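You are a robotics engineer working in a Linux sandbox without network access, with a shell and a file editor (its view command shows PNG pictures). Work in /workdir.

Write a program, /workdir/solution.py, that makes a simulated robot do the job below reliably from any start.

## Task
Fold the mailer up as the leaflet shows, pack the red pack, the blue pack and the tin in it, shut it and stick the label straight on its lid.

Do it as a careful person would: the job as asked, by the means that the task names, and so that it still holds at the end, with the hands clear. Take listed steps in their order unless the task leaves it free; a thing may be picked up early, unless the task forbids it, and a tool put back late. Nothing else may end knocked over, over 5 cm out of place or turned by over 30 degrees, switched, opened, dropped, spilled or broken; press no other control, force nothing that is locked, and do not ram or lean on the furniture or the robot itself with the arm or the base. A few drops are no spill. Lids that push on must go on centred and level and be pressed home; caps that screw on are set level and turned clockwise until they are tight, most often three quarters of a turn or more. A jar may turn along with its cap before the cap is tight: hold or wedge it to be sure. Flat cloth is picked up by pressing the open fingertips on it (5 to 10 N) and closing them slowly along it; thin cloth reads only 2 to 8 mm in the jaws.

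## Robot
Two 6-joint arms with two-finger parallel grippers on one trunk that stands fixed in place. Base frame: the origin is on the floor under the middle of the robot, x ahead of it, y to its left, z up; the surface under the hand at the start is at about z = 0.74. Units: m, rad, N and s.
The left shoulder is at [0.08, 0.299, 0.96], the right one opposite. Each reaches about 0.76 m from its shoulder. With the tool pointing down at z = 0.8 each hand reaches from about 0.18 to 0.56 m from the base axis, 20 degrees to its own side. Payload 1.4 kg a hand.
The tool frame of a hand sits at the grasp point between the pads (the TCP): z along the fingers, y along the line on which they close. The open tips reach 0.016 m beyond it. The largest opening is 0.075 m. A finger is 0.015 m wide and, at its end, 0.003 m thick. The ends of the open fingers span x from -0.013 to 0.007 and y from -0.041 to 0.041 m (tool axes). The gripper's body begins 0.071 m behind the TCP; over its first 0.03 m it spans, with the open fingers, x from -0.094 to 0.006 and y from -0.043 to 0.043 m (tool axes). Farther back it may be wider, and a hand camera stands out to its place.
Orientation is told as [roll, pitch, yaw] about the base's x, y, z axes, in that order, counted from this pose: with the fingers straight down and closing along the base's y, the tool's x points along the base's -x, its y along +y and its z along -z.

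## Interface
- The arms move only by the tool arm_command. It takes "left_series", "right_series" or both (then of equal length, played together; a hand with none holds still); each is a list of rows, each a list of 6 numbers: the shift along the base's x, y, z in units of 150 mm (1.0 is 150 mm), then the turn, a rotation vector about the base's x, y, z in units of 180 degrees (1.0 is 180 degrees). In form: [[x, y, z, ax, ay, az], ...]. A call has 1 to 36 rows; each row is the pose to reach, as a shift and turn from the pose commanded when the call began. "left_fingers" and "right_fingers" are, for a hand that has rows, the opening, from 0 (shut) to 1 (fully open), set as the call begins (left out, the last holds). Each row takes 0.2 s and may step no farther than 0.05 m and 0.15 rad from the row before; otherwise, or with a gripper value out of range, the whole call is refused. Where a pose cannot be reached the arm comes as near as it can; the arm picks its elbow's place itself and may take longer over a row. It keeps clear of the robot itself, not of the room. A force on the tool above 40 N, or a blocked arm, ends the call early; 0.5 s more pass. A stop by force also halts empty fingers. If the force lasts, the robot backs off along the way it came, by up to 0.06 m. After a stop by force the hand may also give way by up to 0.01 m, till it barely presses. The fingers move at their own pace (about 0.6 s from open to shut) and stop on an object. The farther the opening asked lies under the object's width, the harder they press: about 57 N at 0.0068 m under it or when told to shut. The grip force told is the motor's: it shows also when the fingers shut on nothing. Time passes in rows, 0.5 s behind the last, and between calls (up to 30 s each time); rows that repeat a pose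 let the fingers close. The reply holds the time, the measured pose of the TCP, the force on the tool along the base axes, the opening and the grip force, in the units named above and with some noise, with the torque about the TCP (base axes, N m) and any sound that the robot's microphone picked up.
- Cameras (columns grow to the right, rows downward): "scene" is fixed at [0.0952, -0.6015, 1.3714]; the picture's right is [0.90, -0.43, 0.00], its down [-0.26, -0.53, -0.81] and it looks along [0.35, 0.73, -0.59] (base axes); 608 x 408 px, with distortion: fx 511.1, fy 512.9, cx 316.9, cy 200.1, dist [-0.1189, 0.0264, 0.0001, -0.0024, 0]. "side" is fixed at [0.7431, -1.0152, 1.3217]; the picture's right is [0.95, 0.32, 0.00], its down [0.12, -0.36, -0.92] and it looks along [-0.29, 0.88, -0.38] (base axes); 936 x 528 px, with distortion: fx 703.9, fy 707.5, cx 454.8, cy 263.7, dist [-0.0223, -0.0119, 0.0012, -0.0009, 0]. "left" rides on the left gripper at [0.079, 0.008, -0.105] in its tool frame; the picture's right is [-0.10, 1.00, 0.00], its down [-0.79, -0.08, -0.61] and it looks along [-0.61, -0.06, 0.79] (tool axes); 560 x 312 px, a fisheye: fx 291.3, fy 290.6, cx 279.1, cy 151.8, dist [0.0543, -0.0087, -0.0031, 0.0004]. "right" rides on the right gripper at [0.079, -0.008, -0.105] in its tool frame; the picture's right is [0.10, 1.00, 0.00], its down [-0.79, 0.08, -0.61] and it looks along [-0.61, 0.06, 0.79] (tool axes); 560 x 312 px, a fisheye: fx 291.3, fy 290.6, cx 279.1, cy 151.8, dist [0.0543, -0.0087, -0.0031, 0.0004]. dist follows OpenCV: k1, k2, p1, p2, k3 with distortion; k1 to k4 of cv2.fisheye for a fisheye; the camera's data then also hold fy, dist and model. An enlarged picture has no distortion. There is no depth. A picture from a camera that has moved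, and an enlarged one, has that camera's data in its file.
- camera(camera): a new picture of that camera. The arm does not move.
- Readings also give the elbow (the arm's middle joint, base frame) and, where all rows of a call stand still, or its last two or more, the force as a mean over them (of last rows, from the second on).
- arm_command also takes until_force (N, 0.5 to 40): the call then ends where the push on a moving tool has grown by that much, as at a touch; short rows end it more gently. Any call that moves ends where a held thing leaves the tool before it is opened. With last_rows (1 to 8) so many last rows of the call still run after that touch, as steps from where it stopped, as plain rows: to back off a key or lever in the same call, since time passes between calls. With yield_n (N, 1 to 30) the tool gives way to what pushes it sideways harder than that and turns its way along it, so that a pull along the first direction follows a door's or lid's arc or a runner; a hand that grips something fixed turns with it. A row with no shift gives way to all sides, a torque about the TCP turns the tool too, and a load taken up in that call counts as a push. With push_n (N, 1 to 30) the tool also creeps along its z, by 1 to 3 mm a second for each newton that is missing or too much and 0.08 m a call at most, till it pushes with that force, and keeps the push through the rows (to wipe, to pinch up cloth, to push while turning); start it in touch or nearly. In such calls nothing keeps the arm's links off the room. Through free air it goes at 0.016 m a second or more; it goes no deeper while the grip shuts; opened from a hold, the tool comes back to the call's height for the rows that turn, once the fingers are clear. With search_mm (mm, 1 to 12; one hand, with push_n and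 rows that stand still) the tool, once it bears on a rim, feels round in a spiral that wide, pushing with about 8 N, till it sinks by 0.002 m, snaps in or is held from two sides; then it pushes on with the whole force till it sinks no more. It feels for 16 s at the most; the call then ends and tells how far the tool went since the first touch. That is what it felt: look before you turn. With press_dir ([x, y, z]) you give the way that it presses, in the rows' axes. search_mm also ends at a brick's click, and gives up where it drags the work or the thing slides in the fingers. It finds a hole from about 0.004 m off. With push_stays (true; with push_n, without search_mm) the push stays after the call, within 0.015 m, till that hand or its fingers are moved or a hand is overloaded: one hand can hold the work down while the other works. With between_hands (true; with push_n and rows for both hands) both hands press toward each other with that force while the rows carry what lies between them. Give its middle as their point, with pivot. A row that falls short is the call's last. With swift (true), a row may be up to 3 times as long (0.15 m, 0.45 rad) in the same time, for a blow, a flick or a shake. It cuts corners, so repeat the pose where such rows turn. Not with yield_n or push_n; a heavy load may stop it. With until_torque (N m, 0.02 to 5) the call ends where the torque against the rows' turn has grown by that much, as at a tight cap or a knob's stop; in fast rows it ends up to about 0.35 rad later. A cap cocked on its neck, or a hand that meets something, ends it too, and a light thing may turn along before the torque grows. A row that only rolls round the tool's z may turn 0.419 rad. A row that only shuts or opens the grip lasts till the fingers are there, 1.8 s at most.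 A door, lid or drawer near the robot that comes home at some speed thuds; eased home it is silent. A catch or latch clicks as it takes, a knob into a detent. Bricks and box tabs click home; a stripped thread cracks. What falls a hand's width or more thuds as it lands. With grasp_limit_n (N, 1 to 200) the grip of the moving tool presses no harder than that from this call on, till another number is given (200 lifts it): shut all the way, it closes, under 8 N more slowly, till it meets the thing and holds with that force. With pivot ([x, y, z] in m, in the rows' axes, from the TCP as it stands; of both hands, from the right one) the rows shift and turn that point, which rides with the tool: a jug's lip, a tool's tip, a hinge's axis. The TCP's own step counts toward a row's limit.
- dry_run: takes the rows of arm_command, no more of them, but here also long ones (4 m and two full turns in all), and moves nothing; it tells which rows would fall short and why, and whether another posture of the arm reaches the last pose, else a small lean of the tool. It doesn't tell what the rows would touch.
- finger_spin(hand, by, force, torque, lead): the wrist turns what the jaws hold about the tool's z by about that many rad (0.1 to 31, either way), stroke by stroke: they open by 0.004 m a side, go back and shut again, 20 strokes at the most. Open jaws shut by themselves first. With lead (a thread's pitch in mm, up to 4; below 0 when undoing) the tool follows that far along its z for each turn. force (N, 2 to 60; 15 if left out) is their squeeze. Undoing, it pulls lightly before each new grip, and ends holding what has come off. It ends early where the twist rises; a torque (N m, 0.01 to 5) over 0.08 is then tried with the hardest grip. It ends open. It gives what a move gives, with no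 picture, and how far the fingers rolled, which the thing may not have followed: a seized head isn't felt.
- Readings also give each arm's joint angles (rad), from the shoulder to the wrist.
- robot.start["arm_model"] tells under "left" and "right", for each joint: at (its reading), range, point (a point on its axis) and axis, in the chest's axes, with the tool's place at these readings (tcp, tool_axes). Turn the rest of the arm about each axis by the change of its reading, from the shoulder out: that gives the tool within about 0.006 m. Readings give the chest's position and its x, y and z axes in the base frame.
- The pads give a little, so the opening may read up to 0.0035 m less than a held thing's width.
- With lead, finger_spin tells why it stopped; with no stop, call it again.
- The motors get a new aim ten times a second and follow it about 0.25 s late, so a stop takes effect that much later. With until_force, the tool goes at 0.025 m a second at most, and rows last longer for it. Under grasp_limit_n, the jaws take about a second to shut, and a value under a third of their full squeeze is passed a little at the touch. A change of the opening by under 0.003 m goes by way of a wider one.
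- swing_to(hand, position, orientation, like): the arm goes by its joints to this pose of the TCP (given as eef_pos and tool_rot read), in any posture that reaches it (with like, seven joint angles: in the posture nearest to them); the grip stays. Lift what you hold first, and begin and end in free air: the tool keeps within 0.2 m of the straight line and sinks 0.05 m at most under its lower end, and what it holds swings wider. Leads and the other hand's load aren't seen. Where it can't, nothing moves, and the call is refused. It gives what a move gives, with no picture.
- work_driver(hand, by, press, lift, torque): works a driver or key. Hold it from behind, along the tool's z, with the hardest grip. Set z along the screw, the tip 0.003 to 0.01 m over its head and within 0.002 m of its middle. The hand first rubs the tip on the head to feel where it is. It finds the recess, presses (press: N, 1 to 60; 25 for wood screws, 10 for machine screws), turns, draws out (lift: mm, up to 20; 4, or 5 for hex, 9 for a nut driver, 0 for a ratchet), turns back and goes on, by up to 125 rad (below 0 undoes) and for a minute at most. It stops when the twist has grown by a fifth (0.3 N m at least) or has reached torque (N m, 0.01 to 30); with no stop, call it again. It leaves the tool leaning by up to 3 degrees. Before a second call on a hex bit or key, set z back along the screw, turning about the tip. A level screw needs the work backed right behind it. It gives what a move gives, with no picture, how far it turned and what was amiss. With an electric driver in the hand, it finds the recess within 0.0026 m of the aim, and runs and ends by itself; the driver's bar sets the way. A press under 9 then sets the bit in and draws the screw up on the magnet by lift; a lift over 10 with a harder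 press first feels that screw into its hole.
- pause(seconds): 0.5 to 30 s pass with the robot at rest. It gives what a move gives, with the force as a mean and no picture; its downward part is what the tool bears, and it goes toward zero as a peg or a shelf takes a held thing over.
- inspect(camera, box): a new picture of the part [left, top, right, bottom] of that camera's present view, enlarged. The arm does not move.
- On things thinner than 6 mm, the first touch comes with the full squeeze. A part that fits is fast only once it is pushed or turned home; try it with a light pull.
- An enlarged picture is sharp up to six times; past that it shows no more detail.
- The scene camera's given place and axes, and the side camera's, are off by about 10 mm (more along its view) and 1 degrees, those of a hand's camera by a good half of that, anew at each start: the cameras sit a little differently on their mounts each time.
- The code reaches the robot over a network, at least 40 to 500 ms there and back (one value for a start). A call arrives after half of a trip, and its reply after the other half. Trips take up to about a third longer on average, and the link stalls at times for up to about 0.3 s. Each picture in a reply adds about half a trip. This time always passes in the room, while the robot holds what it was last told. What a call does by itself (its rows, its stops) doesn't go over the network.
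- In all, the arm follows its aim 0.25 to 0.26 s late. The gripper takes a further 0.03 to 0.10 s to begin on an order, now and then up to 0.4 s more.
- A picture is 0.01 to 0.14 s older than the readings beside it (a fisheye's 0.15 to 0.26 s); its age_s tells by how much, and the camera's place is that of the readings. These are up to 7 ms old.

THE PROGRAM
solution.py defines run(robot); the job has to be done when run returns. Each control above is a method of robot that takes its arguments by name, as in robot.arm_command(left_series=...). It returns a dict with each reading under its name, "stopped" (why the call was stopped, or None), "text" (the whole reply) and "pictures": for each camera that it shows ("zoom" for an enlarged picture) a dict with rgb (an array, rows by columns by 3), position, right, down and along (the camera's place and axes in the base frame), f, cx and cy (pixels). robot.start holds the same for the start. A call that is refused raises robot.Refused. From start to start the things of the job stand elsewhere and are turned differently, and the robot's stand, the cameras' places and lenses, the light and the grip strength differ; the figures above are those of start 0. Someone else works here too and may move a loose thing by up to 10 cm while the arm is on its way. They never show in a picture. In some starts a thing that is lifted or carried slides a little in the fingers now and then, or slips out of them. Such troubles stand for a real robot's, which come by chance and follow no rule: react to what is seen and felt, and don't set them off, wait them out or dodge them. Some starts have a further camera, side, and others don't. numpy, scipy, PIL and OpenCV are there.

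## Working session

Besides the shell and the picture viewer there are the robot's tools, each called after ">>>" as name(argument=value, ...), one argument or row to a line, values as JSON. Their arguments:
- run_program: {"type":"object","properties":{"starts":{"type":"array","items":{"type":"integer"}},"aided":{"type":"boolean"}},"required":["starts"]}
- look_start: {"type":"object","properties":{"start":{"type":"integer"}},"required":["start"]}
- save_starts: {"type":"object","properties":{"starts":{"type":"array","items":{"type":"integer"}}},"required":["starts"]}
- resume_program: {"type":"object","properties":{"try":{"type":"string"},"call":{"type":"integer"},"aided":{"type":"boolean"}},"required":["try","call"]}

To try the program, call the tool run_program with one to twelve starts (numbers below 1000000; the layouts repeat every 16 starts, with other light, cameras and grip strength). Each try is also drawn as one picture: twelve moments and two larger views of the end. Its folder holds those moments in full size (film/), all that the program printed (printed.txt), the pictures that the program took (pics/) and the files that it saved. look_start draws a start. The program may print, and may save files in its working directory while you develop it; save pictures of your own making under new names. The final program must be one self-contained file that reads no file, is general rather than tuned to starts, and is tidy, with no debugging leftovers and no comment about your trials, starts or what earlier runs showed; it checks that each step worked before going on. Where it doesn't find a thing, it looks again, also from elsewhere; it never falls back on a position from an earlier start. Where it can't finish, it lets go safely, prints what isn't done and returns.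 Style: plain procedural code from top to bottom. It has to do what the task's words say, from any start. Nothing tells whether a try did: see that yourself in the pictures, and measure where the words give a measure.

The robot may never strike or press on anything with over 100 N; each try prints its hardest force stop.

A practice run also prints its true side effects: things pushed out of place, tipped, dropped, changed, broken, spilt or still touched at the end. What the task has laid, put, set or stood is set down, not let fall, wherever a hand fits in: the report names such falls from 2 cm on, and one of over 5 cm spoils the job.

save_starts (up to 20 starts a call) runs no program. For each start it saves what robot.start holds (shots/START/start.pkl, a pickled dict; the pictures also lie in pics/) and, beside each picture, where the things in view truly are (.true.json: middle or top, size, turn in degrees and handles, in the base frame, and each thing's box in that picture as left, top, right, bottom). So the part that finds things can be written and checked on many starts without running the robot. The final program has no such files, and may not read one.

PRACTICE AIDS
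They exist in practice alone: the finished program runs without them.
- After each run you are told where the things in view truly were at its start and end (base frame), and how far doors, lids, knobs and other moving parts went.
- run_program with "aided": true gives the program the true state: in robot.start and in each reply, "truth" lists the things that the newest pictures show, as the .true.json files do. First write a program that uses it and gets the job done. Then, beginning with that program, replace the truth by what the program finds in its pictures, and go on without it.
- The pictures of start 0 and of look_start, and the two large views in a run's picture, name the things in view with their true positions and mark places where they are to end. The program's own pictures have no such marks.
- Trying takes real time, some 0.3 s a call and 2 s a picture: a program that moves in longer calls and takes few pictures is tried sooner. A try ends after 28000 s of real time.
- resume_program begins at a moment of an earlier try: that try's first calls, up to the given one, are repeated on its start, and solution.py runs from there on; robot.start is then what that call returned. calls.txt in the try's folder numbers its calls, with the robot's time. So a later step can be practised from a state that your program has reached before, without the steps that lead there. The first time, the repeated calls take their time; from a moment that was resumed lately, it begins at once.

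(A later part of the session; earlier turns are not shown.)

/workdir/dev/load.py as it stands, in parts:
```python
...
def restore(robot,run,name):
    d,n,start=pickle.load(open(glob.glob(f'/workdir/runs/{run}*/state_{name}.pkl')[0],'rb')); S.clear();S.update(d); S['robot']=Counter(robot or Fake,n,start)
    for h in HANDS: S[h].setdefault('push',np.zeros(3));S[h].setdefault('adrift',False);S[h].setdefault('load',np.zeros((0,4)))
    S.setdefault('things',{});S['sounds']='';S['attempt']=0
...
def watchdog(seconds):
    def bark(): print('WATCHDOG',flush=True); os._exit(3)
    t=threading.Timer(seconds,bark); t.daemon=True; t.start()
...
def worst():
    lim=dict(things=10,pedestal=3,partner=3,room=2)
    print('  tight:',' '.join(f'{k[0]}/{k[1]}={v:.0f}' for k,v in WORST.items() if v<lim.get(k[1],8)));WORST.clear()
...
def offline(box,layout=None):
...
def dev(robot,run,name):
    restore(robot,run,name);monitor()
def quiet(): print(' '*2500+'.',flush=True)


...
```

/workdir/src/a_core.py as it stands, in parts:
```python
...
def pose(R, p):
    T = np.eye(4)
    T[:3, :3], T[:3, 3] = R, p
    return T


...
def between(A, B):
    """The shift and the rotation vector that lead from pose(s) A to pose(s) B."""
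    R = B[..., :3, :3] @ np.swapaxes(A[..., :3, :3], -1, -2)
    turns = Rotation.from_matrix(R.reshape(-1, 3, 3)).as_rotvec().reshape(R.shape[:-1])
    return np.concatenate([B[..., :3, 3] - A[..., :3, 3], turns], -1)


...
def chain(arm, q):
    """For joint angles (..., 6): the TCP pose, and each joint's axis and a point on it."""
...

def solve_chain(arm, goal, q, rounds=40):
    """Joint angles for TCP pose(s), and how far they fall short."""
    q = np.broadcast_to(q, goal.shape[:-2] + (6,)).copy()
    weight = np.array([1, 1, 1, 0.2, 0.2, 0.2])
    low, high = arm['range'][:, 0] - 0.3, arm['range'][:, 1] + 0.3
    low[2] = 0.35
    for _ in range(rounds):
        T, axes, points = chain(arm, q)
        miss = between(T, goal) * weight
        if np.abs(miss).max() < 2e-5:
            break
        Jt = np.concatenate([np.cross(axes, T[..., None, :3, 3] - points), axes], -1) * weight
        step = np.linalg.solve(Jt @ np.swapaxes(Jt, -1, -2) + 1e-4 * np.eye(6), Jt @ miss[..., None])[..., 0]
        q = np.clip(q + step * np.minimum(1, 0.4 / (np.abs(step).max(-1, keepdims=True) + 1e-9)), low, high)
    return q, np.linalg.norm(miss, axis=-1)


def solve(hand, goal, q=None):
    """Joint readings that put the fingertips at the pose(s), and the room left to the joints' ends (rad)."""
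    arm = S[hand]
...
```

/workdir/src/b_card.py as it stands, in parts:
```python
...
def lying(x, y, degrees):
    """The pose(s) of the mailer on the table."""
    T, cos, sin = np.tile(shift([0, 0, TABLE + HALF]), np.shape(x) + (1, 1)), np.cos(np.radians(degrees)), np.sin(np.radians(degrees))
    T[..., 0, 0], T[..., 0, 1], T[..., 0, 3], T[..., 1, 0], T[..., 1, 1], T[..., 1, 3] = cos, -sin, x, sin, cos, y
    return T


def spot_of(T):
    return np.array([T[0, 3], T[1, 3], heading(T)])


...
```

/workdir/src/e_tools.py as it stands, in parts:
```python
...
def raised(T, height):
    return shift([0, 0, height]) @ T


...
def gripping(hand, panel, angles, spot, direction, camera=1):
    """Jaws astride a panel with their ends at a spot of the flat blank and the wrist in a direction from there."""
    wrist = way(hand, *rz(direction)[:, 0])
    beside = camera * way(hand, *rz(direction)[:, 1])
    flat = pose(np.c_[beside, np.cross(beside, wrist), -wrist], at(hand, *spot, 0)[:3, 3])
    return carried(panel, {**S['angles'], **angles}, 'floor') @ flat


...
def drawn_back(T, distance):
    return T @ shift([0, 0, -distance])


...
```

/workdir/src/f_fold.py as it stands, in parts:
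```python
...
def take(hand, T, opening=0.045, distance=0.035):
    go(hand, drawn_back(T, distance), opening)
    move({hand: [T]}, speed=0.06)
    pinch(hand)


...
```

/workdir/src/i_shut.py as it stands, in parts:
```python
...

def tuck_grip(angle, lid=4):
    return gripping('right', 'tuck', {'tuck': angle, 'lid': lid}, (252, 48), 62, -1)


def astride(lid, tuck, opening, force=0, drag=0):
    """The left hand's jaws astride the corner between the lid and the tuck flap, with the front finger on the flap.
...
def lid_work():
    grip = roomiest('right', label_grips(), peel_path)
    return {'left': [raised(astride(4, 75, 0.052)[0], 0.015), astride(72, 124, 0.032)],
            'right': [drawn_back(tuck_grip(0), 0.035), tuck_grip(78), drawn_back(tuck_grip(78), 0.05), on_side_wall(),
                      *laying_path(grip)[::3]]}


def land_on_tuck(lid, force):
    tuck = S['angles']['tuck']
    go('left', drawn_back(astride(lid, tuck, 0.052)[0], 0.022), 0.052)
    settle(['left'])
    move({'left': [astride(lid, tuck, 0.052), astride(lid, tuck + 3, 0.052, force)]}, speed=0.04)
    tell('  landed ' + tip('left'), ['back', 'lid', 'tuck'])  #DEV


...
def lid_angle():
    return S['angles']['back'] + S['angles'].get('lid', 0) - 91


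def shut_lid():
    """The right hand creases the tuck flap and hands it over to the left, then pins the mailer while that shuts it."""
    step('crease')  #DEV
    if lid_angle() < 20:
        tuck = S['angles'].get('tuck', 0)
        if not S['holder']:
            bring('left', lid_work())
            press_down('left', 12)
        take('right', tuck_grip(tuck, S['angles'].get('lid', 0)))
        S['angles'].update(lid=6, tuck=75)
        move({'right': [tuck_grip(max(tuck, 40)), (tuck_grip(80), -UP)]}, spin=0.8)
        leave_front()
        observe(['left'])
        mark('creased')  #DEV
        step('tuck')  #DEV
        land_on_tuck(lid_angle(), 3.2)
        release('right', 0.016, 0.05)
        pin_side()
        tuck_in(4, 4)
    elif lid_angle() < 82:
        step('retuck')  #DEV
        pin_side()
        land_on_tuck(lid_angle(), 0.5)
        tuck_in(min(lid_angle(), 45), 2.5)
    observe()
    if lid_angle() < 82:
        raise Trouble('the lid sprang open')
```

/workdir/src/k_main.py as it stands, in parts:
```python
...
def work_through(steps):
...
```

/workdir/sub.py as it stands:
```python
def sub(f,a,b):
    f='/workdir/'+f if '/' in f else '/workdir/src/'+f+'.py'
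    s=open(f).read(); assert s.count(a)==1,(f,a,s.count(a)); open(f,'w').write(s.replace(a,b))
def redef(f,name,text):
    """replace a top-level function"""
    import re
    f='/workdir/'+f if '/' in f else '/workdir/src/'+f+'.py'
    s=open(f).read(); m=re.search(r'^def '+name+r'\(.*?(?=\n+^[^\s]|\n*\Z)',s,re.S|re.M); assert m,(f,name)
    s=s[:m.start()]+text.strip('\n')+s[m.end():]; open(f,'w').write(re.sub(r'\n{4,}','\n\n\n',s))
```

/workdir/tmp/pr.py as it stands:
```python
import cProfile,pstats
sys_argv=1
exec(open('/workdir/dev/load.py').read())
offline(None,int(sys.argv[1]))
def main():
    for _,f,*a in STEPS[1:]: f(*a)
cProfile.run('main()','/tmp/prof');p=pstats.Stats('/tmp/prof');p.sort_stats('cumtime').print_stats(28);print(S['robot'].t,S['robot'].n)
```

```bash
cd /workdir; cat > tmp/a1.py <<'E'
exec(open('/workdir/dev/load.py').read())
offline((.41,-.03,12))
for box in [(.41,-.03,12),(.37,.05,0),(.35,.1,-10),(.33,0,0)]:
  S['box']=lying(*box)
  for nm,T in dict(plan=raised(astride(4,75,.052)[0],.015),app1=drawn_back(astride(1,75,.052)[0],.022),app4=drawn_back(astride(4,75,.052)[0],.022),land=astride(4,75,.052)[0],b120=astride(4,120,.052)[0],b124=astride(7,124,.032)[0],end=astride(72,124,.032)[0]).items():
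    q,r=solve('left',T);print(box,nm,(app(inv(S['box']),T[:3,3])*1000).round(),np.degrees(q).round(),r.round(2))
E
python3 tmp/a1.py
```

```text
(0.41, -0.03, 12) plan [ 39.  -8. 186.] [ 34.  58.  28.  80.  63. -38.] 0.05
(0.41, -0.03, 12) app1 [ 50.   2. 191.] [ 31.  69.  20.  96.  60. -40.] -1.39
(0.41, -0.03, 12) app4 [ 43.   2. 190.] [ 32.  56.  31.  80.  62. -39.] 0.09
(0.41, -0.03, 12) land [ 39.  -8. 171.] [ 34.  55.  37.  75.  63. -38.] 0.19
(0.41, -0.03, 12) b120 [ 41.  -8. 146.] [ 33.  54.  45.  68.  63. -38.] 0.33
(0.41, -0.03, 12) b124 [ 28.  -8. 144.] [ 35.  47.  57.  60.  65. -37.] 0.5
(0.41, -0.03, 12) end [-35.  -8.  70.] [ 64.  36. 126. -34. 127. -47.] 0.86
(0.37, 0.05, 0) plan [ 39.  -8. 186.] [ 29.  38.  63.  75.  60. -57.] 0.23
(0.37, 0.05, 0) app1 [ 50.   2. 191.] [ 26.  44.  52.  83.  59. -60.] 0.08
(0.37, 0.05, 0) app4 [ 43.   2. 190.] [ 27.  38.  62.  77.  60. -59.] 0.2
(0.37, 0.05, 0) land [ 39.  -8. 171.] [ 29.  38.  66.  71.  60. -57.] 0.29
(0.37, 0.05, 0) b120 [ 41.  -8. 146.] [ 29.  39.  71.  66.  60. -57.] 0.38
(0.37, 0.05, 0) b124 [ 28.  -8. 144.] [ 30.  33.  80.  59.  62. -56.] 0.5
(0.37, 0.05, 0) end [-35.  -8.  70.] [ 60.  25. 157. -59. 113. -58.] 0.31
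(0.35, 0.1, -10) plan [ 39.  -8. 186.] [ 25.  33.  71.  79.  60. -73.] 0.15
(0.35, 0.1, -10) app1 [ 50.   2. 191.] [ 23.  39.  61.  88.  59. -75.] 0.0
(0.35, 0.1, -10) app4 [ 43.   2. 190.] [ 24.  34.  69.  82.  60. -74.] 0.11
(0.35, 0.1, -10) land [ 39.  -8. 171.] [ 25.  33.  74.  76.  60. -73.] 0.21
(0.35, 0.1, -10) b120 [ 41.  -8. 146.] [ 25.  34.  78.  71.  60. -73.] 0.3
(0.35, 0.1, -10) b124 [ 28.  -8. 144.] [ 26.  28.  87.  64.  61. -72.] 0.41
(0.35, 0.1, -10) end [-35.  -8.  70.] [ 49.  24. 174. -78.  95. -69.] 0.02
(0.33, 0, 0) plan [ 39.  -8. 186.] [ 37.  35.  68.  68.  61. -48.] 0.35
(0.33, 0, 0) app1 [ 50.   2. 191.] [ 34.  39.  61.  75.  59. -50.] 0.23
(0.33, 0, 0) app4 [ 43.   2. 190.] [ 36.  34.  68.  69.  61. -49.] 0.33
(0.33, 0, 0) land [ 39.  -8. 171.] [ 37.  35.  72.  64.  61. -48.] 0.41
(0.33, 0, 0) b120 [ 41.  -8. 146.] [ 37.  36.  76.  59.  61. -48.] 0.5
(0.33, 0, 0) b124 [ 28.  -8. 144.] [ 39.  31.  84.  53.  63. -46.] 0.61
(0.33, 0, 0) end [-35.  -8.  70.] [ 72.  26. 149. -49. 124. -50.] 0.45
```

```bash
cd /workdir; python3 - <<'E'
from sub import *
sub('i_shut',"[raised(astride(4, 75, 0.052)[0], 0.015), astride(72, 124, 0.032)]","[drawn_back(astride(1, 75, 0.052)[0], 0.022), astride(72, 124, 0.032)]")
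sub('i_shut',"""def tuck_grip(angle, lid=4):
    return gripping('right', 'tuck', {'tuck': angle, 'lid': lid}, (252, 48), 62, -1)""","""def tuck_grip(angle, lid=4, back=91):
    return gripping('right', 'tuck', {'tuck': angle, 'lid': lid, 'back': back}, (252, 48), 62, -1)""")
sub('i_shut',"""        take('right', tuck_grip(tuck, S['angles'].get('lid', 0)))
        S['angles'].update(lid=6, tuck=75)""","""        take('right', tuck_grip(tuck, S['angles'].get('lid', 0), S['angles']['back']))
        S['angles'].update(back=90, lid=6, tuck=75)""")
sub('i_shut',"land_on_tuck(lid_angle(), 3.2)","land_on_tuck(max(lid_angle(), 1), 3.2)")
E
(time ./off 0) > /tmp/o0.txt 2>&1 & python3 tmp/pr.py 10 | cut -c1-150 | tail -48; wait; cat /tmp/o0.txt
```

```text
   plan side hold left 19 [39  5 -6] [39 10 -6]
   plan side hold right 19 [39 10 -6] [ 39   7 -12]
   plan wing hold right 20 [ 39   7 -12] [ 39   7 -12]
   roomiest wing hold right -2
   plan wing hold left 6 [ 39   7 -12] [39 -3 12]
   go right 3 -3
   label contrast 99
   roomiest label right -2
   on lid [ 0.  0. -0.] 99
Thu Dec 24 05:59:17 2026    /tmp/prof

         4498767 function calls (4498285 primitive calls) in 58.072 seconds

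   Ordered by: cumulative time
   List reduced from 402 to 28 due to restriction <28>

   ncalls  tottime  percall  cumtime  percall filename:lineno(function)
        1    0.000    0.000   58.072   58.072 {built-in method builtins.exec}
        1    0.000    0.000   58.072   58.072 <string>:1(<module>)
        1    0.000    0.000   58.072   58.072 /workdir/tmp/pr.py:5(main)
       34    0.175    0.005   42.348    1.246 /workdir/src/e_xplan.py:32(stage_room)
        6    0.000    0.000   35.703    5.951 /workdir/src/e_xplan.py:81(best_plan)
        8    0.007    0.001   35.687    4.461 /workdir/src/e_xplan.py:65(plan_places)
      384    0.038    0.000   33.231    0.087 /workdir/src/a_core.py:165(solve)
      485    3.663    0.008   32.641    0.067 /workdir/src/a_core.py:148(solve_chain)
        2    0.006    0.003   32.584   16.292 /workdir/src/f_fold.py:161(raise_wall)
        4    0.004    0.001   17.789    4.447 /workdir/src/g_sides.py:80(bring)
    12943   14.494    0.001   16.493    0.001 /workdir/src/a_core.py:116(chain)
        2    0.000    0.000   13.621    6.811 /workdir/src/g_sides.py:145(close_side)
     4523    2.024    0.000   12.440    0.003 /workdir/src/d_shapes.py:36(block_gap)
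     9325    5.047    0.001   11.996    0.001 /workdir/src/a_core.py:76(between)
        1    0.001    0.001   11.979   11.979 /workdir/src/f_fold.py:97(bring_round)
        8    0.006    0.001   10.103    1.263 /workdir/src/f_fold.py:103(<genexpr>)
   112322    8.909    0.000    8.909    0.000 {method 'reduce' of 'numpy.ufunc' objects}
        2    0.000    0.000    7.209    3.604 /workdir/src/i_shut.py:30(fold_wing)
       70    0.007    0.000    7.117    0.102 /workdir/src/e_tools.py:61(go)
    22401    0.028    0.000    6.189    0.000 {method 'max' of 'numpy.ndarray' objects}
      485    0.059    0.000    6.037    0.012 /workdir/src/d_shapes.py:60(clearances)
      424    0.007    0.000    5.558    0.013 /workdir/src/e_tools.py:39(least_clearance)
      354    0.009    0.000    5.468    0.015 /workdir/src/e_tools.py:73(spare)
       23    0.030    0.001    5.287    0.230 /workdir/src/e_xplan.py:59(bother)
     2140    0.987    0.000    4.855    0.002 /workdir/src/d_shapes.py:19(arm_balls)
    17727    3.500    0.000    3.506    0.000 /workdir/src/a_core.py:62(app)


661.0999999999996 268

L 0; round L 27 [35.1 -1.5 -11.4] [35. 10. .]; aside red pack [0.46 .4 ]; aside blue pack [0.36 .41]; back L 18 [35 10 0] [35 10 -6] [37 12 0] [39 10 -6]; front L 19 [39 10 -6] [39 10 12] [39 10 12] [39 10 12]; side L 19 [39 10 12] [39 10 0]; side R 19 [39 10 0] [39 7 0]; go L 3 -1; wing R 20 [39 7 0] [39 7 0]; roomiest wing R -2; wing L 7 [39 7 0] [39 -3 12]; go R 3 -3; roomiest label R -2; tight: pack l/pedestal=-14 tuck l/pedestal=-2 label r/feeder=-4 stick r/room=0; sim 709 cpu 58;
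real	0m59.572s
user	0m57.249s
sys	0m1.635s
```

```bash
cd /workdir; python3 - <<'E'
from sub import *
redef('a_core','solve_chain','''def solve_chain(arm, goal, q, rounds=40):
    """Joint angles for TCP pose(s), and how far they fall short."""
    shape, goal = goal.shape[:-2], goal.reshape(-1, 4, 4)
    q, short = np.broadcast_to(q, shape + (6,)).reshape(-1, 6).copy(), np.ones(len(goal))
    weight = np.array([1, 1, 1, 0.2, 0.2, 0.2])
    low, high = arm['range'][:, 0] - 0.3, arm['range'][:, 1] + 0.3
    low[2] = 0.35
    for _ in range(rounds):
        busy = short > 5e-5
        if not busy.any():
            break
        T, axes, points = chain(arm, q[busy])
        miss = between(T, goal[busy]) * weight
        Jt = np.concatenate([np.cross(axes, T[:, None, :3, 3] - points), axes], -1) * weight
        step = np.linalg.solve(Jt @ np.swapaxes(Jt, 1, 2) + 1e-4 * np.eye(6), Jt @ miss[..., None])[..., 0]
        q[busy] = np.clip(q[busy] + step * np.minimum(1, 0.4 / (np.abs(step).max(1, keepdims=True) + 1e-9)), low, high)
        short[busy] = np.linalg.norm(miss, axis=1)
    return q.reshape(shape + (6,)), short.reshape(shape)
''')
E
cat > tmp/a1.py <<'E'
exec(open('/workdir/dev/load.py').read())
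restore(None,'072_start10','pack_all');print(S['holder'],S['angles'],S['packed'],S['things'].keys(),spot_of(S['box']),S['robot'].n,S.keys())
E
python3 tmp/a1.py; cat devsol build all16; cat src/f_fold.py src/e_wares.py
```

```text
None {'back ear L': 90, 'back': np.float64(89.2011628496306), 'back ear R': 90, 'front ear L': 90, 'front': 90, 'front ear R': 90, 'outer R': 90, 'top R': 90, 'inner R': 90, 'outer L': 90, 'top L': 90, 'inner L': 90} {'red pack', 'blue pack', 'tin'} dict_keys(['wall', 'feeder', 'leaflet']) [ 0.36  0.05 -0.09] 286 dict_keys(['reply', 'fixed', 'gains', 'angles', 'things', 'sounds', 'locked', 'packed', 'holder', 'left', 'right', 'box', 'score', 'label', 'edge', 'gauge', 'share', 'picked', 'robot', 'attempt'])
#!/bin/bash
printf "LIMIT=${1:-2400}\nexec(open('/workdir/dev/load.py').read())\nMAXT=${2:-2}\ndef run(robot): full(robot)\n" > /workdir/solution.py
#!/usr/bin/env python3
import glob,re
s='\n\n'.join(open(f).read().strip('\n')+'\n' for f in sorted(glob.glob('/workdir/src/[a-z]_*.py')))
s=''.join(l for l in s.splitlines(True) if '#DEV' not in l)
open('/workdir/solution.py','w').write(re.sub(r'\n{4,}','\n\n\n',s));compile(s,'solution.py','exec');print(len(s.splitlines()),'lines')
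#!/bin/bash
f=$1;shift;a=();b=();k=0;for i in "$@"; do if ((k%2)); then b+=($i); else a+=($i); fi; k=$((k+1)); done
(timeout 560 python3 $f ${a[@]} > tmp/o1.txt 2>&1 &  timeout 560 python3 $f ${b[@]} > tmp/o2.txt 2>&1; wait); cat tmp/o1.txt tmp/o2.txt | sed "s/  */ /g; s/'//g; s/ 0\./ ./g; s/\[ /[/g"
# ---------------------------------------------------------------- the front and back walls

def letter(side):
    return side[0].upper()


def ear_prys(side, wall):
    ear, u = f'{wall} ear {letter(side)}', 78 if wall == 'back' else -78
    return [pry_path(at(side, u, 143.8, -1.5, yaw, back, 7), ear, way(side, 0, -1, 0), 8, [{ear: a} for a in (4, 20, 38)])
            for yaw, back in ((0, -10), (0, -22), (0, 3), (180, 10), (180, 22), (180, -3))]


def lift_ear(hand, wall, work):
    """Pin the floor, and bend an ear up far enough for a finger to get under it."""
    step(wall + ' pry')  #DEV
    ear, path = f'{wall} ear {letter(hand)}', roomiest(hand, ear_prys(hand, wall))
    spots = [at(hand, u, v, 1.5)[:3, 3] for u, v in ((-20, -75), (20, -75), (-20, -30))]
    hold(other(hand), spots, path[::3] + work, way(hand, 0, 4, 0))
    if not lifted(hand, wall):
        S['angles'][ear] = 0
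        pry(hand, path)
        S['angles'][ear] = 16
        tell('  pried')  #DEV
    brace(other(hand), 0, 0)


def ear_grip(side, wall, wall_angle, ear_angle=45, slant=77, camera=1):
    ear, end = f'{wall} ear {letter(side)}', 1 if wall == 'back' else -1
    return gripping(side, ear, {wall: wall_angle, ear: ear_angle}, (end * 85, 119), 90 - end * (90 - slant), camera)


def wall_grip(side, wall, angle, bend=0):
    ear, end = f'{wall} ear {letter(side)}', 1 if wall == 'back' else -1
    angles = {wall: angle, ear: bend + np.interp(angle, [110, 150, 168], [0, -14, -26])}
    return raised(gripping(side, ear, angles, (end * 89, 123), 90 - end * 27, end), np.interp(angle, [100, 130], [0.012, 0]))


def beside_ear(hand, T):
    return shift(way(hand, 0, 0.037, 0.001)) @ T


def scoop(hand, T):
    """Slip the lower finger under a slightly raised ear, and pinch it."""
    go(hand, beside_ear(hand, T), 0.028)
    settle([hand])
    move({hand: [T]}, speed=0.04)
    pinch(hand)


def release(hand, opening=0.03, distance=0.035):
    fingers({hand: opening})
    move({hand: [drawn_back(aimed(hand), distance)]})


def carry(hand, poses, goal, force=0, **options):
    """Go through poses in the mailer's frame, while the hand's grip slides the mailer to a spot."""
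    route = lying(*slide_route(spot_of(S['box']), goal, len(poses)).T)
    move({hand: [(T, -force * UP) for T in route @ inv(S['box']) @ poses]}, **options)
    S['box'] = route[-1]


def lifted(side, wall):
    return max(S['angles'].get(wall, 0), S['angles'].get(f'{wall} ear {letter(side)}', 0)) > 14


def first_work(hand, wall):
    grip = ear_grip(hand, wall, 0)
    return {hand: [grip, beside_ear(hand, grip)] + ([] if lifted(hand, wall) else ear_prys(hand, wall)[0][::3])}


def drag_path(hand, route):
    """A finger's way on the blank along a route, as far out on the hand's own side as there is room."""
    frames, s = panel_frames(np.eye(4), S['angles']), side_of(hand)
    spots = [app(frames[name], np.array([u, side_of(side) * v, 1.5]) / 1000) for side in HANDS
             for name, u, v in (('floor', -20, 50), ('front', -80, 60), ('back', 85, 70), ('lid', 170, 70), ('lid', 215, 40),
                                ('outer ' + letter(side), 0, 125), ('inner ' + letter(side), 0, 182))]
    tracks = [(route @ [*spot, 1])[:, :3] for spot in spots if spot[2] < 0.004]
    tracks.sort(key=lambda track: (track[:, 0].min() < S['edge'] + 0.02) - (s * (track - route[:, :3, 3])[:, 1]).min())
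    poses = roomiest(hand, ([touching(pose(R, p), -UP) for p in track] for track in tracks[:5] for R in stances(hand)[::-1]))
    return list(zip(poses, 2.5 * unit(np.gradient(np.array(poses)[:, :3, 3], axis=0)) - 6 * UP))


def drag(goal):
    """Slide the blank to a spot under a finger of each hand."""
    here, paths = spot_of(S['box']), {}
    route = lying(*np.r_[[here], slide_route(here, goal, 6)].T)
    for hand in HANDS:
        paths[hand] = drag_path(hand, route)
        go(hand, raised(paths[hand][0][0], 0.01), 0)
    move({hand: [(path[0][0], -6 * UP)] for hand, path in paths.items()}, speed=0.03)
    move({hand: path[:-1] for hand, path in paths.items()}, speed=0.06)
    S['box'] = route[-1]
    steer({hand: path[-1:] for hand, path in paths.items()}, 3)
    move({hand: [(where(hand), -3 * UP), raised(where(hand), 0.03)] for hand in HANDS})


def bring_round(wall):
    """Slide and turn the blank until it lies where there is room for all the work on a wall."""
    step('round')  #DEV
    here, best = spot_of(S['box']), (-np.inf, None, None, None)
    spots = spot_grid(here)
    for hand in HANDS:
        rooms, sweeps = zip(*(stage_room((angles, {}, {h: ride.get(h, [])[::2] + work.get(h, []) for h in {*ride, *work}}), spots, origin)
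                              for (angles, ride, work), origin in zip(wall_stages(hand, wall), (here, spots, spots))))
        merit = sum(map(worth, rooms)) / 3 + worth(rooms[0]) - bother(spots, here, sum(sweeps, []))
        merit[0] += 0.008
        index = merit.argmax()
        best = max(best, (merit[index], hand, spots[index], [(m[index], r) for m, r in sum(sweeps, [])]), key=lambda entry: entry[0])
    _, hand, goal, sweeps = best
    print('   round', hand, round(best[0] * 1000), here * [100, 100, 1], goal * [100, 100, 1])  #DEV
    least = 0.002
    for _ in range(8):
        here = spot_of(S['box'])
        if np.linalg.norm((goal - here) / [0.03, 0.03, 8]) < 1:
            if has_room(first_work(hand, wall), least) or (goal == here).all():
                return
            least -= 0.004
        make_way(sweeps)
        step('round')  #DEV
        drag(slide_route(here, goal, 1 + int(abs(goal[2] - here[2]) / 76))[0])
        observe()


def wall_stages(hand, wall):
    second, angles = other(hand), [{**S['angles'], wall: a} for a in (0, 35, 120, 88)]
    rides = [[raised(ear_grip(hand, wall, a), z) for a, z in ((25, 0), (45, 0), (62, 0.012))],
             [wall_grip(second, wall, a) for a in (82, 101, 120)], [wall_grip(second, wall, a) for a in (112, 102, 92)]]
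    taking, pressing = wall_grip(second, wall, 62), {hand: [back_press(hand)]} if wall == 'back' else {}
    after = first_work('left', 'front') if wall == 'back' else {'left': [front_grip('left')]}
    return [(angles[0], {}, first_work(hand, wall)),
            (angles[1], {hand: rides[0]}, {hand: [drawn_back(rides[0][-1], 0.035)], second: [taking, drawn_back(taking, 0.035)]}),
            (angles[2], {second: rides[1]}, {second: [wall_grip(second, wall, a) for a in (135, 152)], **pressing}),
            (angles[3], {second: rides[2]}, {**after, second: [drawn_back(rides[2][-1], 0.035), *after.get(second, [])]})]


def back_press(hand):
    return at(hand, -25, 45, 42, -25, 0, 28)


def take(hand, T, opening=0.045, distance=0.035):
    go(hand, drawn_back(T, distance), opening)
    move({hand: [T]}, speed=0.06)
    pinch(hand)


def start_wall(hand, wall, place):
    """Turn a wall two thirds of the way up by one of its ears, and keep hold of it."""
    ear, angle = f'{wall} ear {letter(hand)}', S['angles'].get(wall, 0)
    grip = ear_grip(hand, wall, 0) if angle < 14 else ear_grip(hand, wall, angle, min(S['angles'].get(ear, 0) + 13, 45))
    lift_ear(hand, wall, [grip])
    step(wall + ' first')  #DEV
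    scoop(hand, grip)
    let_go(other(hand), 0.05)
    stand_by(other(hand))
    S['angles'][wall] = 30
    carry(hand, wall_stages(hand, wall)[1][1][hand], place, 1.5)
    S['angles'].update({wall: 62, ear: 45})
    tell('  turned ' + tip(hand), [wall])  #DEV


def raise_wall(wall):
    """A wall is too short a lever for its stiff crease, so it is turned by its ears, first one and then the other.

    It is then pressed nearly flat on the floor, from where it springs back to upright."""
    begun = int(S['angles'].get(wall, 0) > 48)
    if S['angles'].get(wall, 0) > 74:
        return
    if not begun and (wall == 'back' or not has_room(first_work('left', wall), 0.002)):
        bring_round(wall)
    step(wall + ' plan')  #DEV
    hand, places = best_plan({h: wall_stages(h, wall)[begun:] for h in HANDS})
    second = other(hand)
    if not begun:
        start_wall(hand, wall, places[1])
    step(wall + ' second')  #DEV
    take(second, wall_grip(second, wall, S['angles'][wall], S['angles'].setdefault(f'{wall} ear {letter(second)}', 0)))
    if not begun:
        release(hand)
    stand_by(hand, lying(*places[-2]))
    step(wall + ' over')  #DEV
    carry(second, wall_stages(hand, wall)[2][1][second], places[-2], 2)
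    finish_wall(hand, wall, places[-1])
    observe()
    if S['angles'][wall] < 74:
        raise Trouble(f'the {wall} wall sprang back')


def finish_wall(hand, wall, place):
    second = other(hand)
    move({second: [(wall_grip(second, wall, a), -3 * UP) for a in (135, 152)]}, wait=20 * (wall == 'front'))
    tell('  over ' + tip(second), [wall])  #DEV
    S['angles'].update({wall: 140, f'{wall} ear {letter(hand)}': 0})
    if wall == 'back':
        go(hand, raised(back_press(hand), 0.05), 0)
        move({hand: [raised(back_press(hand), 0.015), (back_press(hand), -8 * UP)]}, speed=0.06, wait=25)
        look('scene');tell('  pressed ' + tip(hand) + tip(second))  #DEV
        let_go(hand, 0.05)
        stand_by(hand, lying(*place))
    move({second: [wall_grip(second, wall, a) for a in (135, 120)]})
    S['angles'][wall] = 84
    step(wall + ' carry')  #DEV
    carry(second, wall_stages(hand, wall)[3][1][second], place)
    release(second)
    stand_by(second)
# ---------------------------------------------------------------- picking and placing

def grasp_on(name, lean, along=0):
    """A fingertip pose in a ware's frame."""
    return tipped(pose(DOWN, [along * (name != 'tin'), 0, 0.0115 - SIZES[name][2] / 2]), lean)


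def best_grasp(name, styles):
    """Of the styles (lean, shift from the middle): the turn of the ware's frame, the grasp, and the room for it."""
    def path_of(option):
        return [raised(S['things'][name][0] @ option[0] @ option[1], z) for z in (0, 0.05)]
    turns = [pose(rz(yaw), [0, 0, 0]) for yaw in ((0, -30, 30, -60, 60, -90, 90) if name == 'tin' else (0, 180))]
    option = roomiest('left', [(spin, grasp_on(name, *style)) for style in styles for spin in turns], path_of, 0.07)
    return *option, spare_room('left', path_of(option), 0.07)


def locate(name):
    """See just where a ware lies, as the hand comes near it."""
    keep_still()
    picture, before = look('left'), heading(S['things'][name][0])
    keep('locate ' + name, [picture])  #DEV
    place = spot_ware(name, [picture])
    place = search('left', name, lambda pictures: spot_ware(name, pictures)) if place is None else fit_ware(name, picture, place)
    set_ware(name, pose(rz(before + wrap(heading(place) - before, 180)), place[:3, 3]))
    judge_thing(name)  #DEV


def holds(name):
    return abs(S['reply']['left_width'] - SIZES[name][1]) < 0.006


def pick(name, styles):
    """Pick a ware up with the left hand, and return the grasp."""
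    for _ in range(6):
        spin, grasp, _ = best_grasp(name, styles)
        go('left', drawn_back(S['things'][name][0] @ spin @ grasp, 0.05), 0.07)
        locate(name)
        T = S['things'][name][0] @ spin @ grasp
        change = between(aimed('left'), drawn_back(T, 0.05))
        if np.linalg.norm(change[:3]) > 0.025 or abs(change[5]) > 0.4:
            continue
        move({'left': [raised(T, 0.025), T]}, speed=0.07)
        settle(['left'], 0.002, 1)
        fingers({'left': 0}, grasp_limit_n=30)
        move({'left': [raised(T, 0.04)]})
        if holds(name):
            S['left']['load'] = np.c_[app(shift(TIP) @ inv(grasp), [[x, 0, 0.01] for x in (-0.022, 0.022)]), [0.025] * 2]
            S['picked'] = name, T, S['things'].pop(name)[0]
            return grasp
        fingers({'left': 0.07}, grasp_limit_n=200)
    raise Trouble(f'the {name} could not be picked up')


def set_down(name, T, place, gap):
    """Lower the held ware until it bears, and open the jaws by a gap."""
    if holds(name):
        move({'left': [raised(T, -0.001)]}, speed=0.05)
    tell('  set down %.1f ' % (1000 * S['reply']['left_width']) + tip('left'), [])  #DEV
    held = holds(name)
    fingers({'left': SIZES[name][1] + gap}, grasp_limit_n=200)
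    S['left']['load'] = np.zeros((0, 4))
    set_ware(name, place if held else S['picked'][2])
    if not held:
        raise Trouble(f'the {name} slipped out of the fingers')


def put_aside(name, sweeps):
    step('aside')  #DEV
    grasp = pick(name, [(lean, 0) for lean in (25, 35, 10, 42, -5)])
    place = free_place(name, grasp, sweeps)[0]
    print('   aside', name, place[:2, 3])  #DEV
    go('left', raised(place @ grasp, 0.035))
    set_down(name, place @ grasp, place, 0.015)
    move({'left': [raised(place @ grasp, 0.035)]})
```

```bash
cd /workdir; cat > solution.py <<'E'
LIMIT=900
exec(open('/workdir/dev/load.py').read())
MAXT=2
def run(robot):
    dev(robot,'072_start10','pack_all')
    try:
        work_through(STEPS[5:])
    except SystemExit: return
    except Exception: import traceback;print(traceback.format_exc())
    worst();quiet()
E
cat tmp/f2.py; sed -i 's/^watchdog(globals().get(.LIMIT.,600))/watchdog(globals().get("LIMIT",int(os.environ.get("LIMIT",600))))/' dev/load.py; (LIMIT=1500 nohup python3 tmp/f2.py 1 2 3 4 5 6 7 8 9 11 12 13 14 15 > tmp/all.txt 2>&1 &) ; sleep 50; cat tmp/all.txt | tr '\n' ';'
```

```text
exec(open('/workdir/dev/load.py').read())
monitor()
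for i in map(int,sys.argv[1:]):
    print('LAYOUT',i);offline(None,i);t=time.time()
    try:
        for _,f,*a in STEPS[1:]: f(*a)
    except Trouble as e: print('TROUBLE',STEP,e)
    worst();print('  sim',round(S['robot'].t),'cpu',round(time.time()-t))
```

>>> resume_program(
  try="072_start10",
  call=286,
  aided=true,
)

```text
start 10: the program did not end by itself; ended at 639 s after 0 calls; force stops 0; side effects: none; picture: runs/073_start10/film.png
truly, at the start (base frame, m): mailer middle [0.356, 0.07, 0.741], turned -82.0 degrees; red pack middle [0.371, 0.382, 0.751], turned -5.0 degrees; mailer inside top [0.36, 0.07, 0.743], turned -82.0 degrees; blue pack middle [0.496, 0.364, 0.751], turned 75.0 degrees; tin middle [0.607, 0.333, 0.75], turned 4.0 degrees; label middle [0.583, -0.236, 0.815], turned -94.0 degrees; mailer right front ear middle [0.288, -0.058, 0.741], turned to -0.0 degrees (shut 90.0, open 0.0); mailer left inner wall middle [0.331, 0.257, 0.741], turned to 0.0 degrees (shut 90.0, open 0.0); mailer left wall top middle [0.335, 0.226, 0.741], turned to 0.0 degrees (shut 90.0, open 0.0); mailer front wall middle [0.271, 0.059, 0.741], turned to 0.0 degrees (shut 90.0, open 0.0); mailer left outer wall middle [0.339, 0.194, 0.741], turned to -0.0 degrees (shut 90.0, open 0.0); mailer right outer wall middle [0.372, -0.054, 0.741], turned to -0.0 degrees (shut 90.0, open 0.0); mailer left front ear middle [0.257, 0.175, 0.741], turned to -0.0 degrees (shut 90.0, open 0.0); mailer right wall top middle [0.376, -0.086, 0.741], turned to 0.0 degrees (shut 90.0, open 0.0); mailer right inner wall middle [0.381, -0.118, 0.741], turned to 0.0 degrees (shut 90.0, open 0.0); mailer left back ear middle [0.424, 0.197, 0.741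], turned to 0.0 degrees (shut 90.0, open 0.0)
truly, at the end (base frame, m): mailer middle [0.379, 0.043, 0.741], turned -91.0 degrees; red pack middle [0.38, -0.016, 0.754], turned -3.0 degrees; mailer inside top [0.383, 0.043, 0.743], turned -91.0 degrees; blue pack middle [0.392, 0.103, 0.754], turned -5.0 degrees; tin middle [0.393, 0.045, 0.753], turned 5.0 degrees; label middle [0.583, -0.236, 0.815], turned -94.0 degrees; mailer right lid wing middle [0.436, -0.063, 0.855], turned to 1.3 degrees (shut 90.0, open 0.0); mailer left lid wing middle [0.44, 0.148, 0.855], turned to -0.2 degrees (shut 90.0, open 0.0); mailer tuck flap middle [0.44, 0.042, 0.935], turned to -0.0 degrees (shut 90.0, open 0.0); mailer left wall top middle [0.381, 0.136, 0.8], turned to 80.7 degrees (shut 90.0, open 0.0); mailer right wall top middle [0.378, -0.049, 0.8], turned to 80.8 degrees (shut 90.0, open 0.0); mailer lid middle [0.438, 0.042, 0.854], turned to -0.1 degrees (shut 90.0, open 0.0); mailer right back ear middle [0.41, -0.05, 0.77], turned to 89.5 degrees (shut 90.0, open 0.0); mailer left front ear middle [0.35, 0.136, 0.769], turned to 89.5 degrees (shut 90.0, open 0.0); mailer left outer wall middle [0.381, 0.139, 0.771], turned to 89.6 degrees (shut 90.0, open 0.0); mailer left inner wall middle [0.381, 0.132, 0.772], turned to 98.5 degrees (shut 90.0, open 0.0)
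truly, parts that move: mailer right front ear turns from 90 (shut) to 0 (open) degrees: -0 at the start, -13.9 to 162.2 on the way, 89.5 at the end; mailer left inner wall turns from 90 (shut) to 0 (open) degrees: 0 at the start, 0 to 100.8 on the way, 98.5 at the end; mailer left wall top turns from 90 (shut) to 0 (open) degrees: 0 at the start, -1.1 to 98.7 on the way, 80.7 at the end; mailer front wall turns from 90 (shut) to 0 (open) degrees: 0 at the start, 0 to 141.8 on the way, 91.2 at the end; mailer left outer wall turns from 90 (shut) to 0 (open) degrees: -0 at the start, -3.9 to 89.7 on the way, 89.6 at the end; mailer right outer wall turns from 90 (shut) to 0 (open) degrees: -0 at the start, -0 to 89.7 on the way, 89.6 at the end; mailer left front ear turns from 90 (shut) to 0 (open) degrees: -0 at the start, -12.7 to 162.2 on the way, 89.5 at the end; mailer right wall top turns from 90 (shut) to 0 (open) degrees: 0 at the start, 0 to 94.6 on the way, 80.8 at the end
WATCHDOG
```

```bash
cd /workdir; ./log 120; cat tmp/all.txt | grep -v "label contrast\|on lid\|plan \|aside\|round" | tr '\n' ';' | sed 's/LAYOUT/\nL/g; s/  */ /g'
```

```text
WATCHDOG
06:18

L 1; go left 3 -6; roomiest pack left -1; roomiest pack left -1; roomiest wing hold right -2; go right 3 -3; roomiest label right -2; tight: pack l/pedestal=-5 tuck l/pedestal=-2 label r/feeder=-4 stick r/room=0; sim 716 cpu 36;
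L 2; roomiest pack left -34; go left 3 -11; roomiest wing hold right -3; roomiest label right -3; tight: back first l/tin=5 crease r/room=2 tuck l/pedestal=2 label r/room=1 label r/feeder=-5; sim 691 cpu 38;
L 3; go left 4 -9; roomiest pack left -3; go left 3 -3; roomiest wing hold right -13; go right 3 -3; roomiest label right -13; sim 700 cpu 40;
L 4; go left 3 0; go left 4 -1; roomiest wing hold right -2; go right 3 -2; roomiest label right -2; tight: crease r/room=1 tuck l/pedestal=1 label r/feeder=-4 stick r/room=0; sim 675 cpu 30;
L 5; roomiest pack left -16; go left 3 -3; go left 4 -6; roomiest wing hold right -2; go right 3 -3; roomiest label right -2; tight: pack l/room=2 tuck l/pedestal=-2 label r/feeder=-4 stick r/room=0; sim 719 cpu 49;
L 6; roomiest pack left -12; roomiest wing hold right -4; go right 3 -3; roomiest label right -4; tight: tuck l/pedestal=-3 label r/pedestal=-13 label r/feeder=-8; sim 692 cpu 37;
L 7; go left 3 -6; go left 3 0; roomiest wing hold right -2; go right 3 -3; roomiest label right -2; tight: front second l/room=0 tuck l/pedestal=-1 tuck r/feeder=-8 label r/feeder=-4 stick r/room=1; sim 696 cpu 39;
L 8; go left 4 -2; roomiest wing hold right -2; go right 3 -3; roomiest label right -2; tight: front pry l/partner=2 tuck l/pedestal=-1 label r/feeder=-4 stick r/room=1; sim 705 cpu 38;
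L 9; roomiest wing hold right -4; go right 3 -2; roomiest label right -4; tight: crease r/room=2 tuck l/pedestal=-0 label r/room=0 label r/feeder=-4; sim 695 cpu 29;
L 11; go left 4 -14; go left 4 -7; go left 4 -9; roomiest wing hold right -3; roomiest label right -3; sim 720 cpu 36;
L 12; roomiest wing hold right -2; go right 3 -3; roomiest label right -2; tight: back ear r/room=1 tuck l/pedestal=-3 label r/feeder=-4 stick r/room=0; sim 695 cpu 39;
L 13; go left 4 -6; go left 4 -6; roomiest wing hold right -2; go right 3 -2; roomiest label right -2; sim 688 cpu 33;
L 14; roomiest wing hold right -2; go right 3 -3; roomiest label right -2; tight: tuck l/pedestal=-2 label r/feeder=-5 stick r/room=0; sim 708 cpu 44;
L 15; roomiest wing hold right -2; go right 3 -3; roomiest label right -2; tight: tuck l/pedestal=-3 label r/feeder=-4 stick r/room=0; sim 700 cpu 44;
```

```bash
cd /workdir; cat > solution.py <<'E'
LIMIT=2400
exec(open('/workdir/dev/load.py').read())
MAXT=2
def run(robot):
    watchdog(800);dev(robot,'072_start10','pack_all')
    try:
        work_through(STEPS[5:])
    except SystemExit: return
    except Exception: import traceback;print(traceback.format_exc())
    worst();quiet()
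E
```

```text
(no output)
```

>>> resume_program(
  try="072_start10",
  call=286,
  aided=true,
)

```text
start 10: the program ran to its end; ended at 926 s after 142 calls; force stops 0; side effects: none; picture: runs/074_start10/film.png
truly, at the start (base frame, m): mailer middle [0.356, 0.07, 0.741], turned -82.0 degrees; red pack middle [0.371, 0.382, 0.751], turned -5.0 degrees; mailer inside top [0.36, 0.07, 0.743], turned -82.0 degrees; blue pack middle [0.496, 0.364, 0.751], turned 75.0 degrees; tin middle [0.607, 0.333, 0.75], turned 4.0 degrees; label middle [0.583, -0.236, 0.815], turned -94.0 degrees; mailer right front ear middle [0.288, -0.058, 0.741], turned to -0.0 degrees (shut 90.0, open 0.0); mailer left inner wall middle [0.331, 0.257, 0.741], turned to 0.0 degrees (shut 90.0, open 0.0); mailer left wall top middle [0.335, 0.226, 0.741], turned to 0.0 degrees (shut 90.0, open 0.0); mailer front wall middle [0.271, 0.059, 0.741], turned to 0.0 degrees (shut 90.0, open 0.0); mailer left outer wall middle [0.339, 0.194, 0.741], turned to -0.0 degrees (shut 90.0, open 0.0); mailer right outer wall middle [0.372, -0.054, 0.741], turned to -0.0 degrees (shut 90.0, open 0.0); mailer left front ear middle [0.257, 0.175, 0.741], turned to -0.0 degrees (shut 90.0, open 0.0); mailer right wall top middle [0.376, -0.086, 0.741], turned to 0.0 degrees (shut 90.0, open 0.0); mailer right inner wall middle [0.381, -0.118, 0.741], turned to 0.0 degrees (shut 90.0, open 0.0); mailer left back ear middle [0.424, 0.197, 0.741], turned to 0.0 degrees (shut 90.0, open 0.0)
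truly, at the end (base frame, m): mailer middle [0.429, 0.02, 0.741], turned -80.0 degrees; blue pack middle [0.431, 0.076, 0.754], turned 8.0 degrees; tin middle [0.442, 0.024, 0.753], turned 16.0 degrees; label middle [0.425, 0.006, 0.799], turned -80.0 degrees; mailer left wall top middle [0.412, 0.111, 0.8], turned to 82.2 degrees (shut 90.0, open 0.0); mailer left outer wall middle [0.411, 0.115, 0.771], turned to 89.6 degrees (shut 90.0, open 0.0); mailer left lid wing middle [0.414, 0.103, 0.776], turned to 91.5 degrees (shut 90.0, open 0.0); mailer left inner wall middle [0.413, 0.108, 0.772], turned to 97.0 degrees (shut 90.0, open 0.0); mailer left front ear middle [0.38, 0.105, 0.77], turned to 89.5 degrees (shut 90.0, open 0.0); mailer left back ear middle [0.442, 0.117, 0.769], turned to 89.5 degrees (shut 90.0, open 0.0); mailer lid middle [0.429, 0.02, 0.797], turned to 91.1 degrees (shut 90.0, open 0.0); red cord tip middle [0.377, -0.414, 0.746], turned -90.0 degrees; red cord tip middle [0.377, -0.456, 0.746], turned -90.0 degrees; mailer front wall middle [0.373, 0.01, 0.77], turned to 89.0 degrees (shut 90.0, open 0.0); mailer tuck flap middle [0.376, 0.01, 0.769], turned to 88.5 degrees (shut 90.0, open 0.0); mailer back wall middle [0.484, 0.03, 0.771], turned to 91.3 degrees (shut 90.0, open 0.0)
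truly, parts that move: mailer right front ear turns from 90 (shut) to 0 (open) degrees: -0 at the start, -0 to 89.5 on the way, 89.5 at the end; mailer left inner wall turns from 90 (shut) to 0 (open) degrees: 0 at the start, 0 to 98.5 on the way, 97 at the end; mailer left wall top turns from 90 (shut) to 0 (open) degrees: 0 at the start, 0 to 82.2 on the way, 82.2 at the end; mailer front wall turns from 90 (shut) to 0 (open) degrees: 0 at the start, 0 to 91.2 on the way, 89 at the end; mailer left outer wall turns from 90 (shut) to 0 (open) degrees: -0 at the start, -0 to 89.6 on the way, 89.6 at the end; mailer right outer wall turns from 90 (shut) to 0 (open) degrees: -0 at the start, -0 to 90.4 on the way, 89.6 at the end; mailer left front ear turns from 90 (shut) to 0 (open) degrees: -0 at the start, -0 to 89.5 on the way, 89.5 at the end; mailer right wall top turns from 90 (shut) to 0 (open) degrees: 0 at the start, 0 to 81.7 on the way, 81.7 at the end
                                                                                                                                                                                                                                                                                                                                                                                                                                                                                                                                                                                                                                                                                                                                                                                                                                                                                                                                                                                                                                                                                                                                                                                                                                                                                                                                                                                                                                                                             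                                                                                                                                                                                                                                                                                                                                                                                                                                                                                                                                                                                                                                                                                                                                                                                                                                                                                                                                                                                                                                                                                                                     .
```

```bash
cd /workdir; ./log 120
```

```text
 gathered l at [11.8 81.1 26.8] aim [11 75 20] F [-1 3 3] box d(19 -3 -0.9) {}
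 packed [(red pack array([0. -61. 13]) -3 0) (blue pack array([13. 54. 13]) -4 0) (tin array([12. 1. 12]) 4 0)]
 gathered l at [15.2 -79.2 26.4] aim [11 -74 20] F [1 -1 0] box d(19 -5 -0.9) {}
 packed [(red pack array([1. -58. 13]) -2 0) (blue pack array([13. 51. 13]) -3 0) (tin array([13. -2. 12]) 5 0)]
OBS 303 gather err [1.6 1.2 0 ] 0.95 back=89/89
 packed [(red pack array([-1. -54. 13]) -2 0) (blue pack array([12. 53. 13]) -3 0) (tin array([12. 0. 12]) 5 0)]
MARK pack_all call 303 t=671.7 real=60
 plan wing hold right 20 [36 4 0] [36 4 0]
 pinch take 2.4
OBS 312 take err [1.4 1.2 0.1] 0.97 back=90/89
 wing 12.0 l at [53.2 60.8 109.5] aim [51 59 108] F [2 1 0] box d(20 -3 -1.2) {lid:1 wing L:161 back:88}
OBS 320 wing err [1 0.8 0.2] 0.96 back=89/88 wingL=91/nan
MARK fold_wing_left call 320 t=712.2 real=159
 roomiest wing hold right -3
OBS 328 wing hold err [1.2 0.2 -0 ] 0.96 back=89/88 wingL=93/92
 plan wing hold left 11 [36 4 0] [41 2 12]
 pinch take 2.4
OBS 338 take err [1.3 -0 -0.3] 0.96 back=89/88 wingL=92/92
 wing 11.6 r at [54 -55.8 111.1] aim [52 -59 108] F [1 -1 0] box d(18 -6 -0.5) {lid:2 wing R:164 back:89}
OBS 346 wing err [1.4 2.1 -0.2] 0.97 back=89/89 wingL=93/92 wingR=92/94
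MARK fold_wing_right call 346 t=766.7 real=275
 pinch crease 2.0
OBS 357 crease err [1.8 1.8 -0.2] 0.96 back=91/89 wingL=93/92 wingR=92/94 lid=10/12 tuck=75/73
MARK creased call 357 t=790.4 real=340
 landed l at [29.2 -5.4 169.2] aim [28 -8 168] F [1 -1 7] box d(17 -8 -0.5) {back:89 lid:12 tuck:74}
 pin r at [6.3 -90.6 63 ] aim [5 -93 63] F [1 0 18]l at [28.5 -4.3 165.5] aim [28 -8 168] F [1 0 4] box d(18 -8 -0.5) {back:89 lid:12 tuck:79}
 steer l at [30.5 -1.9 156.3] aim [37 -8 162] F [-5 3 1] box d(18 -8 -0.5) {back:89 lid:11 tuck:88}
 steer l at [35.5 -2.8 159.6] aim [37 -8 162] F [-3 2 1] box d(18 -8 -0.5) {back:89 lid:9 tuck:88}
 steer l at [37.7 -4.8 151.3] aim [38 -8 153] F [1 -2 5] box d(18 -8 -0.5) {back:89 lid:10 tuck:103}
 steer l at [37.7 -4 149.3] aim [41 -8 146] F [-2 1 4] box d(18 -8 -0.5) {back:89 lid:10 tuck:105}
 steer l at [39.9 -4.4 149 ] aim [41 -8 146] F [-0 0 4] box d(18 -8 -0.5) {back:89 lid:9 tuck:107}
 steer l at [27.7 -7.5 146.6] aim [28 -8 144] F [4 -2 3] box d(18 -8 -0.5) {back:90 lid:11 tuck:119}
 steer l at [-0.7 -6 134.3] aim [9 -8 136] F [2 0 5] box d(18 -8 -0.5) {back:91 lid:27 tuck:115}
 steer l at [-18 -4.4 118.5] aim [-10 -8 121] F [1 -1 3] box d(18 -8 -0.5) {back:91 lid:42 tuck:115}
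 steer l at [-29.7 -2.1 97 ] aim [-24 -8 102] F [-2 1 4] box d(18 -8 -0.5) {lid:57 tuck:116 back:92}
 steer l at [-34.3 -1.1 79.5] aim [-31 -8 85] F [-4 2 4] box d(18 -8 -0.5) {lid:70 tuck:116 back:91}
 steer l at [-35.8 -1.8 67.5] aim [-35 -8 69] F [-4 3 3] box d(18 -8 -0.5) {lid:78 tuck:117 back:91}
 off l at [-48.9 -5.1 80.3] aim [-46 -8 85] F [-1 2 0] box d(18 -8 -0.5) {lid:75 tuck:101 back:91}
 pressed l at [-53.3 -8.5 56.5] aim [-56 -8 58] F [2 -0 8] box d(18 -8 -0.5) {front:89 lid:91 tuck:88 wing L:92 wing R:93 back:-269}
OBS 389 tuck err [1.2 2 -0.2] 0.99 back=92/91 wingL=93/92 wingR=92/93 lid=90/91 tuck=90/nan
MARK shut_lid call 389 t=842.6 real=452
 label contrast 137.69908
 seen label [1.4 0.6 0.3]
 roomiest label right -3
 over r at [4.4 -17.6 135.8] aim [3 -18 135] F [-0 1 -1] w0.4 [{centre:[0.451 0.016 0.857] size:[0.06 0.088 0.0] yaw:-80.0 tilt:50 foot_top_z:[0.824 0.891]}]
MARK stick_label call 416 t=897.9 real=570
OBS 421 press err [1.8 0.9 -0.3] 0.82 back=92/91 wingL=93/92 wingR=92/93 lid=90/91 tuck=90/nan
 on lid [-8.62 -2.4 2 ] 65.241066
 end r at [-185.3 -366 215.5] aim [-184 -365 218] F [2 0 1] w75.2 [{centre:[0.425 0.006 0.799] size:[0.06 0.088 0.0] yaw:-80.0 tilt:2 foot_top_z:[0.797 0.801]}]
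MARK press_label call 428 t=925.2 real=611
The mailer is folded packed shut and labelled.
 tight:label r/feeder=-5
06:30
```

View /workdir/runs/074_start10/myfilm0.jpg

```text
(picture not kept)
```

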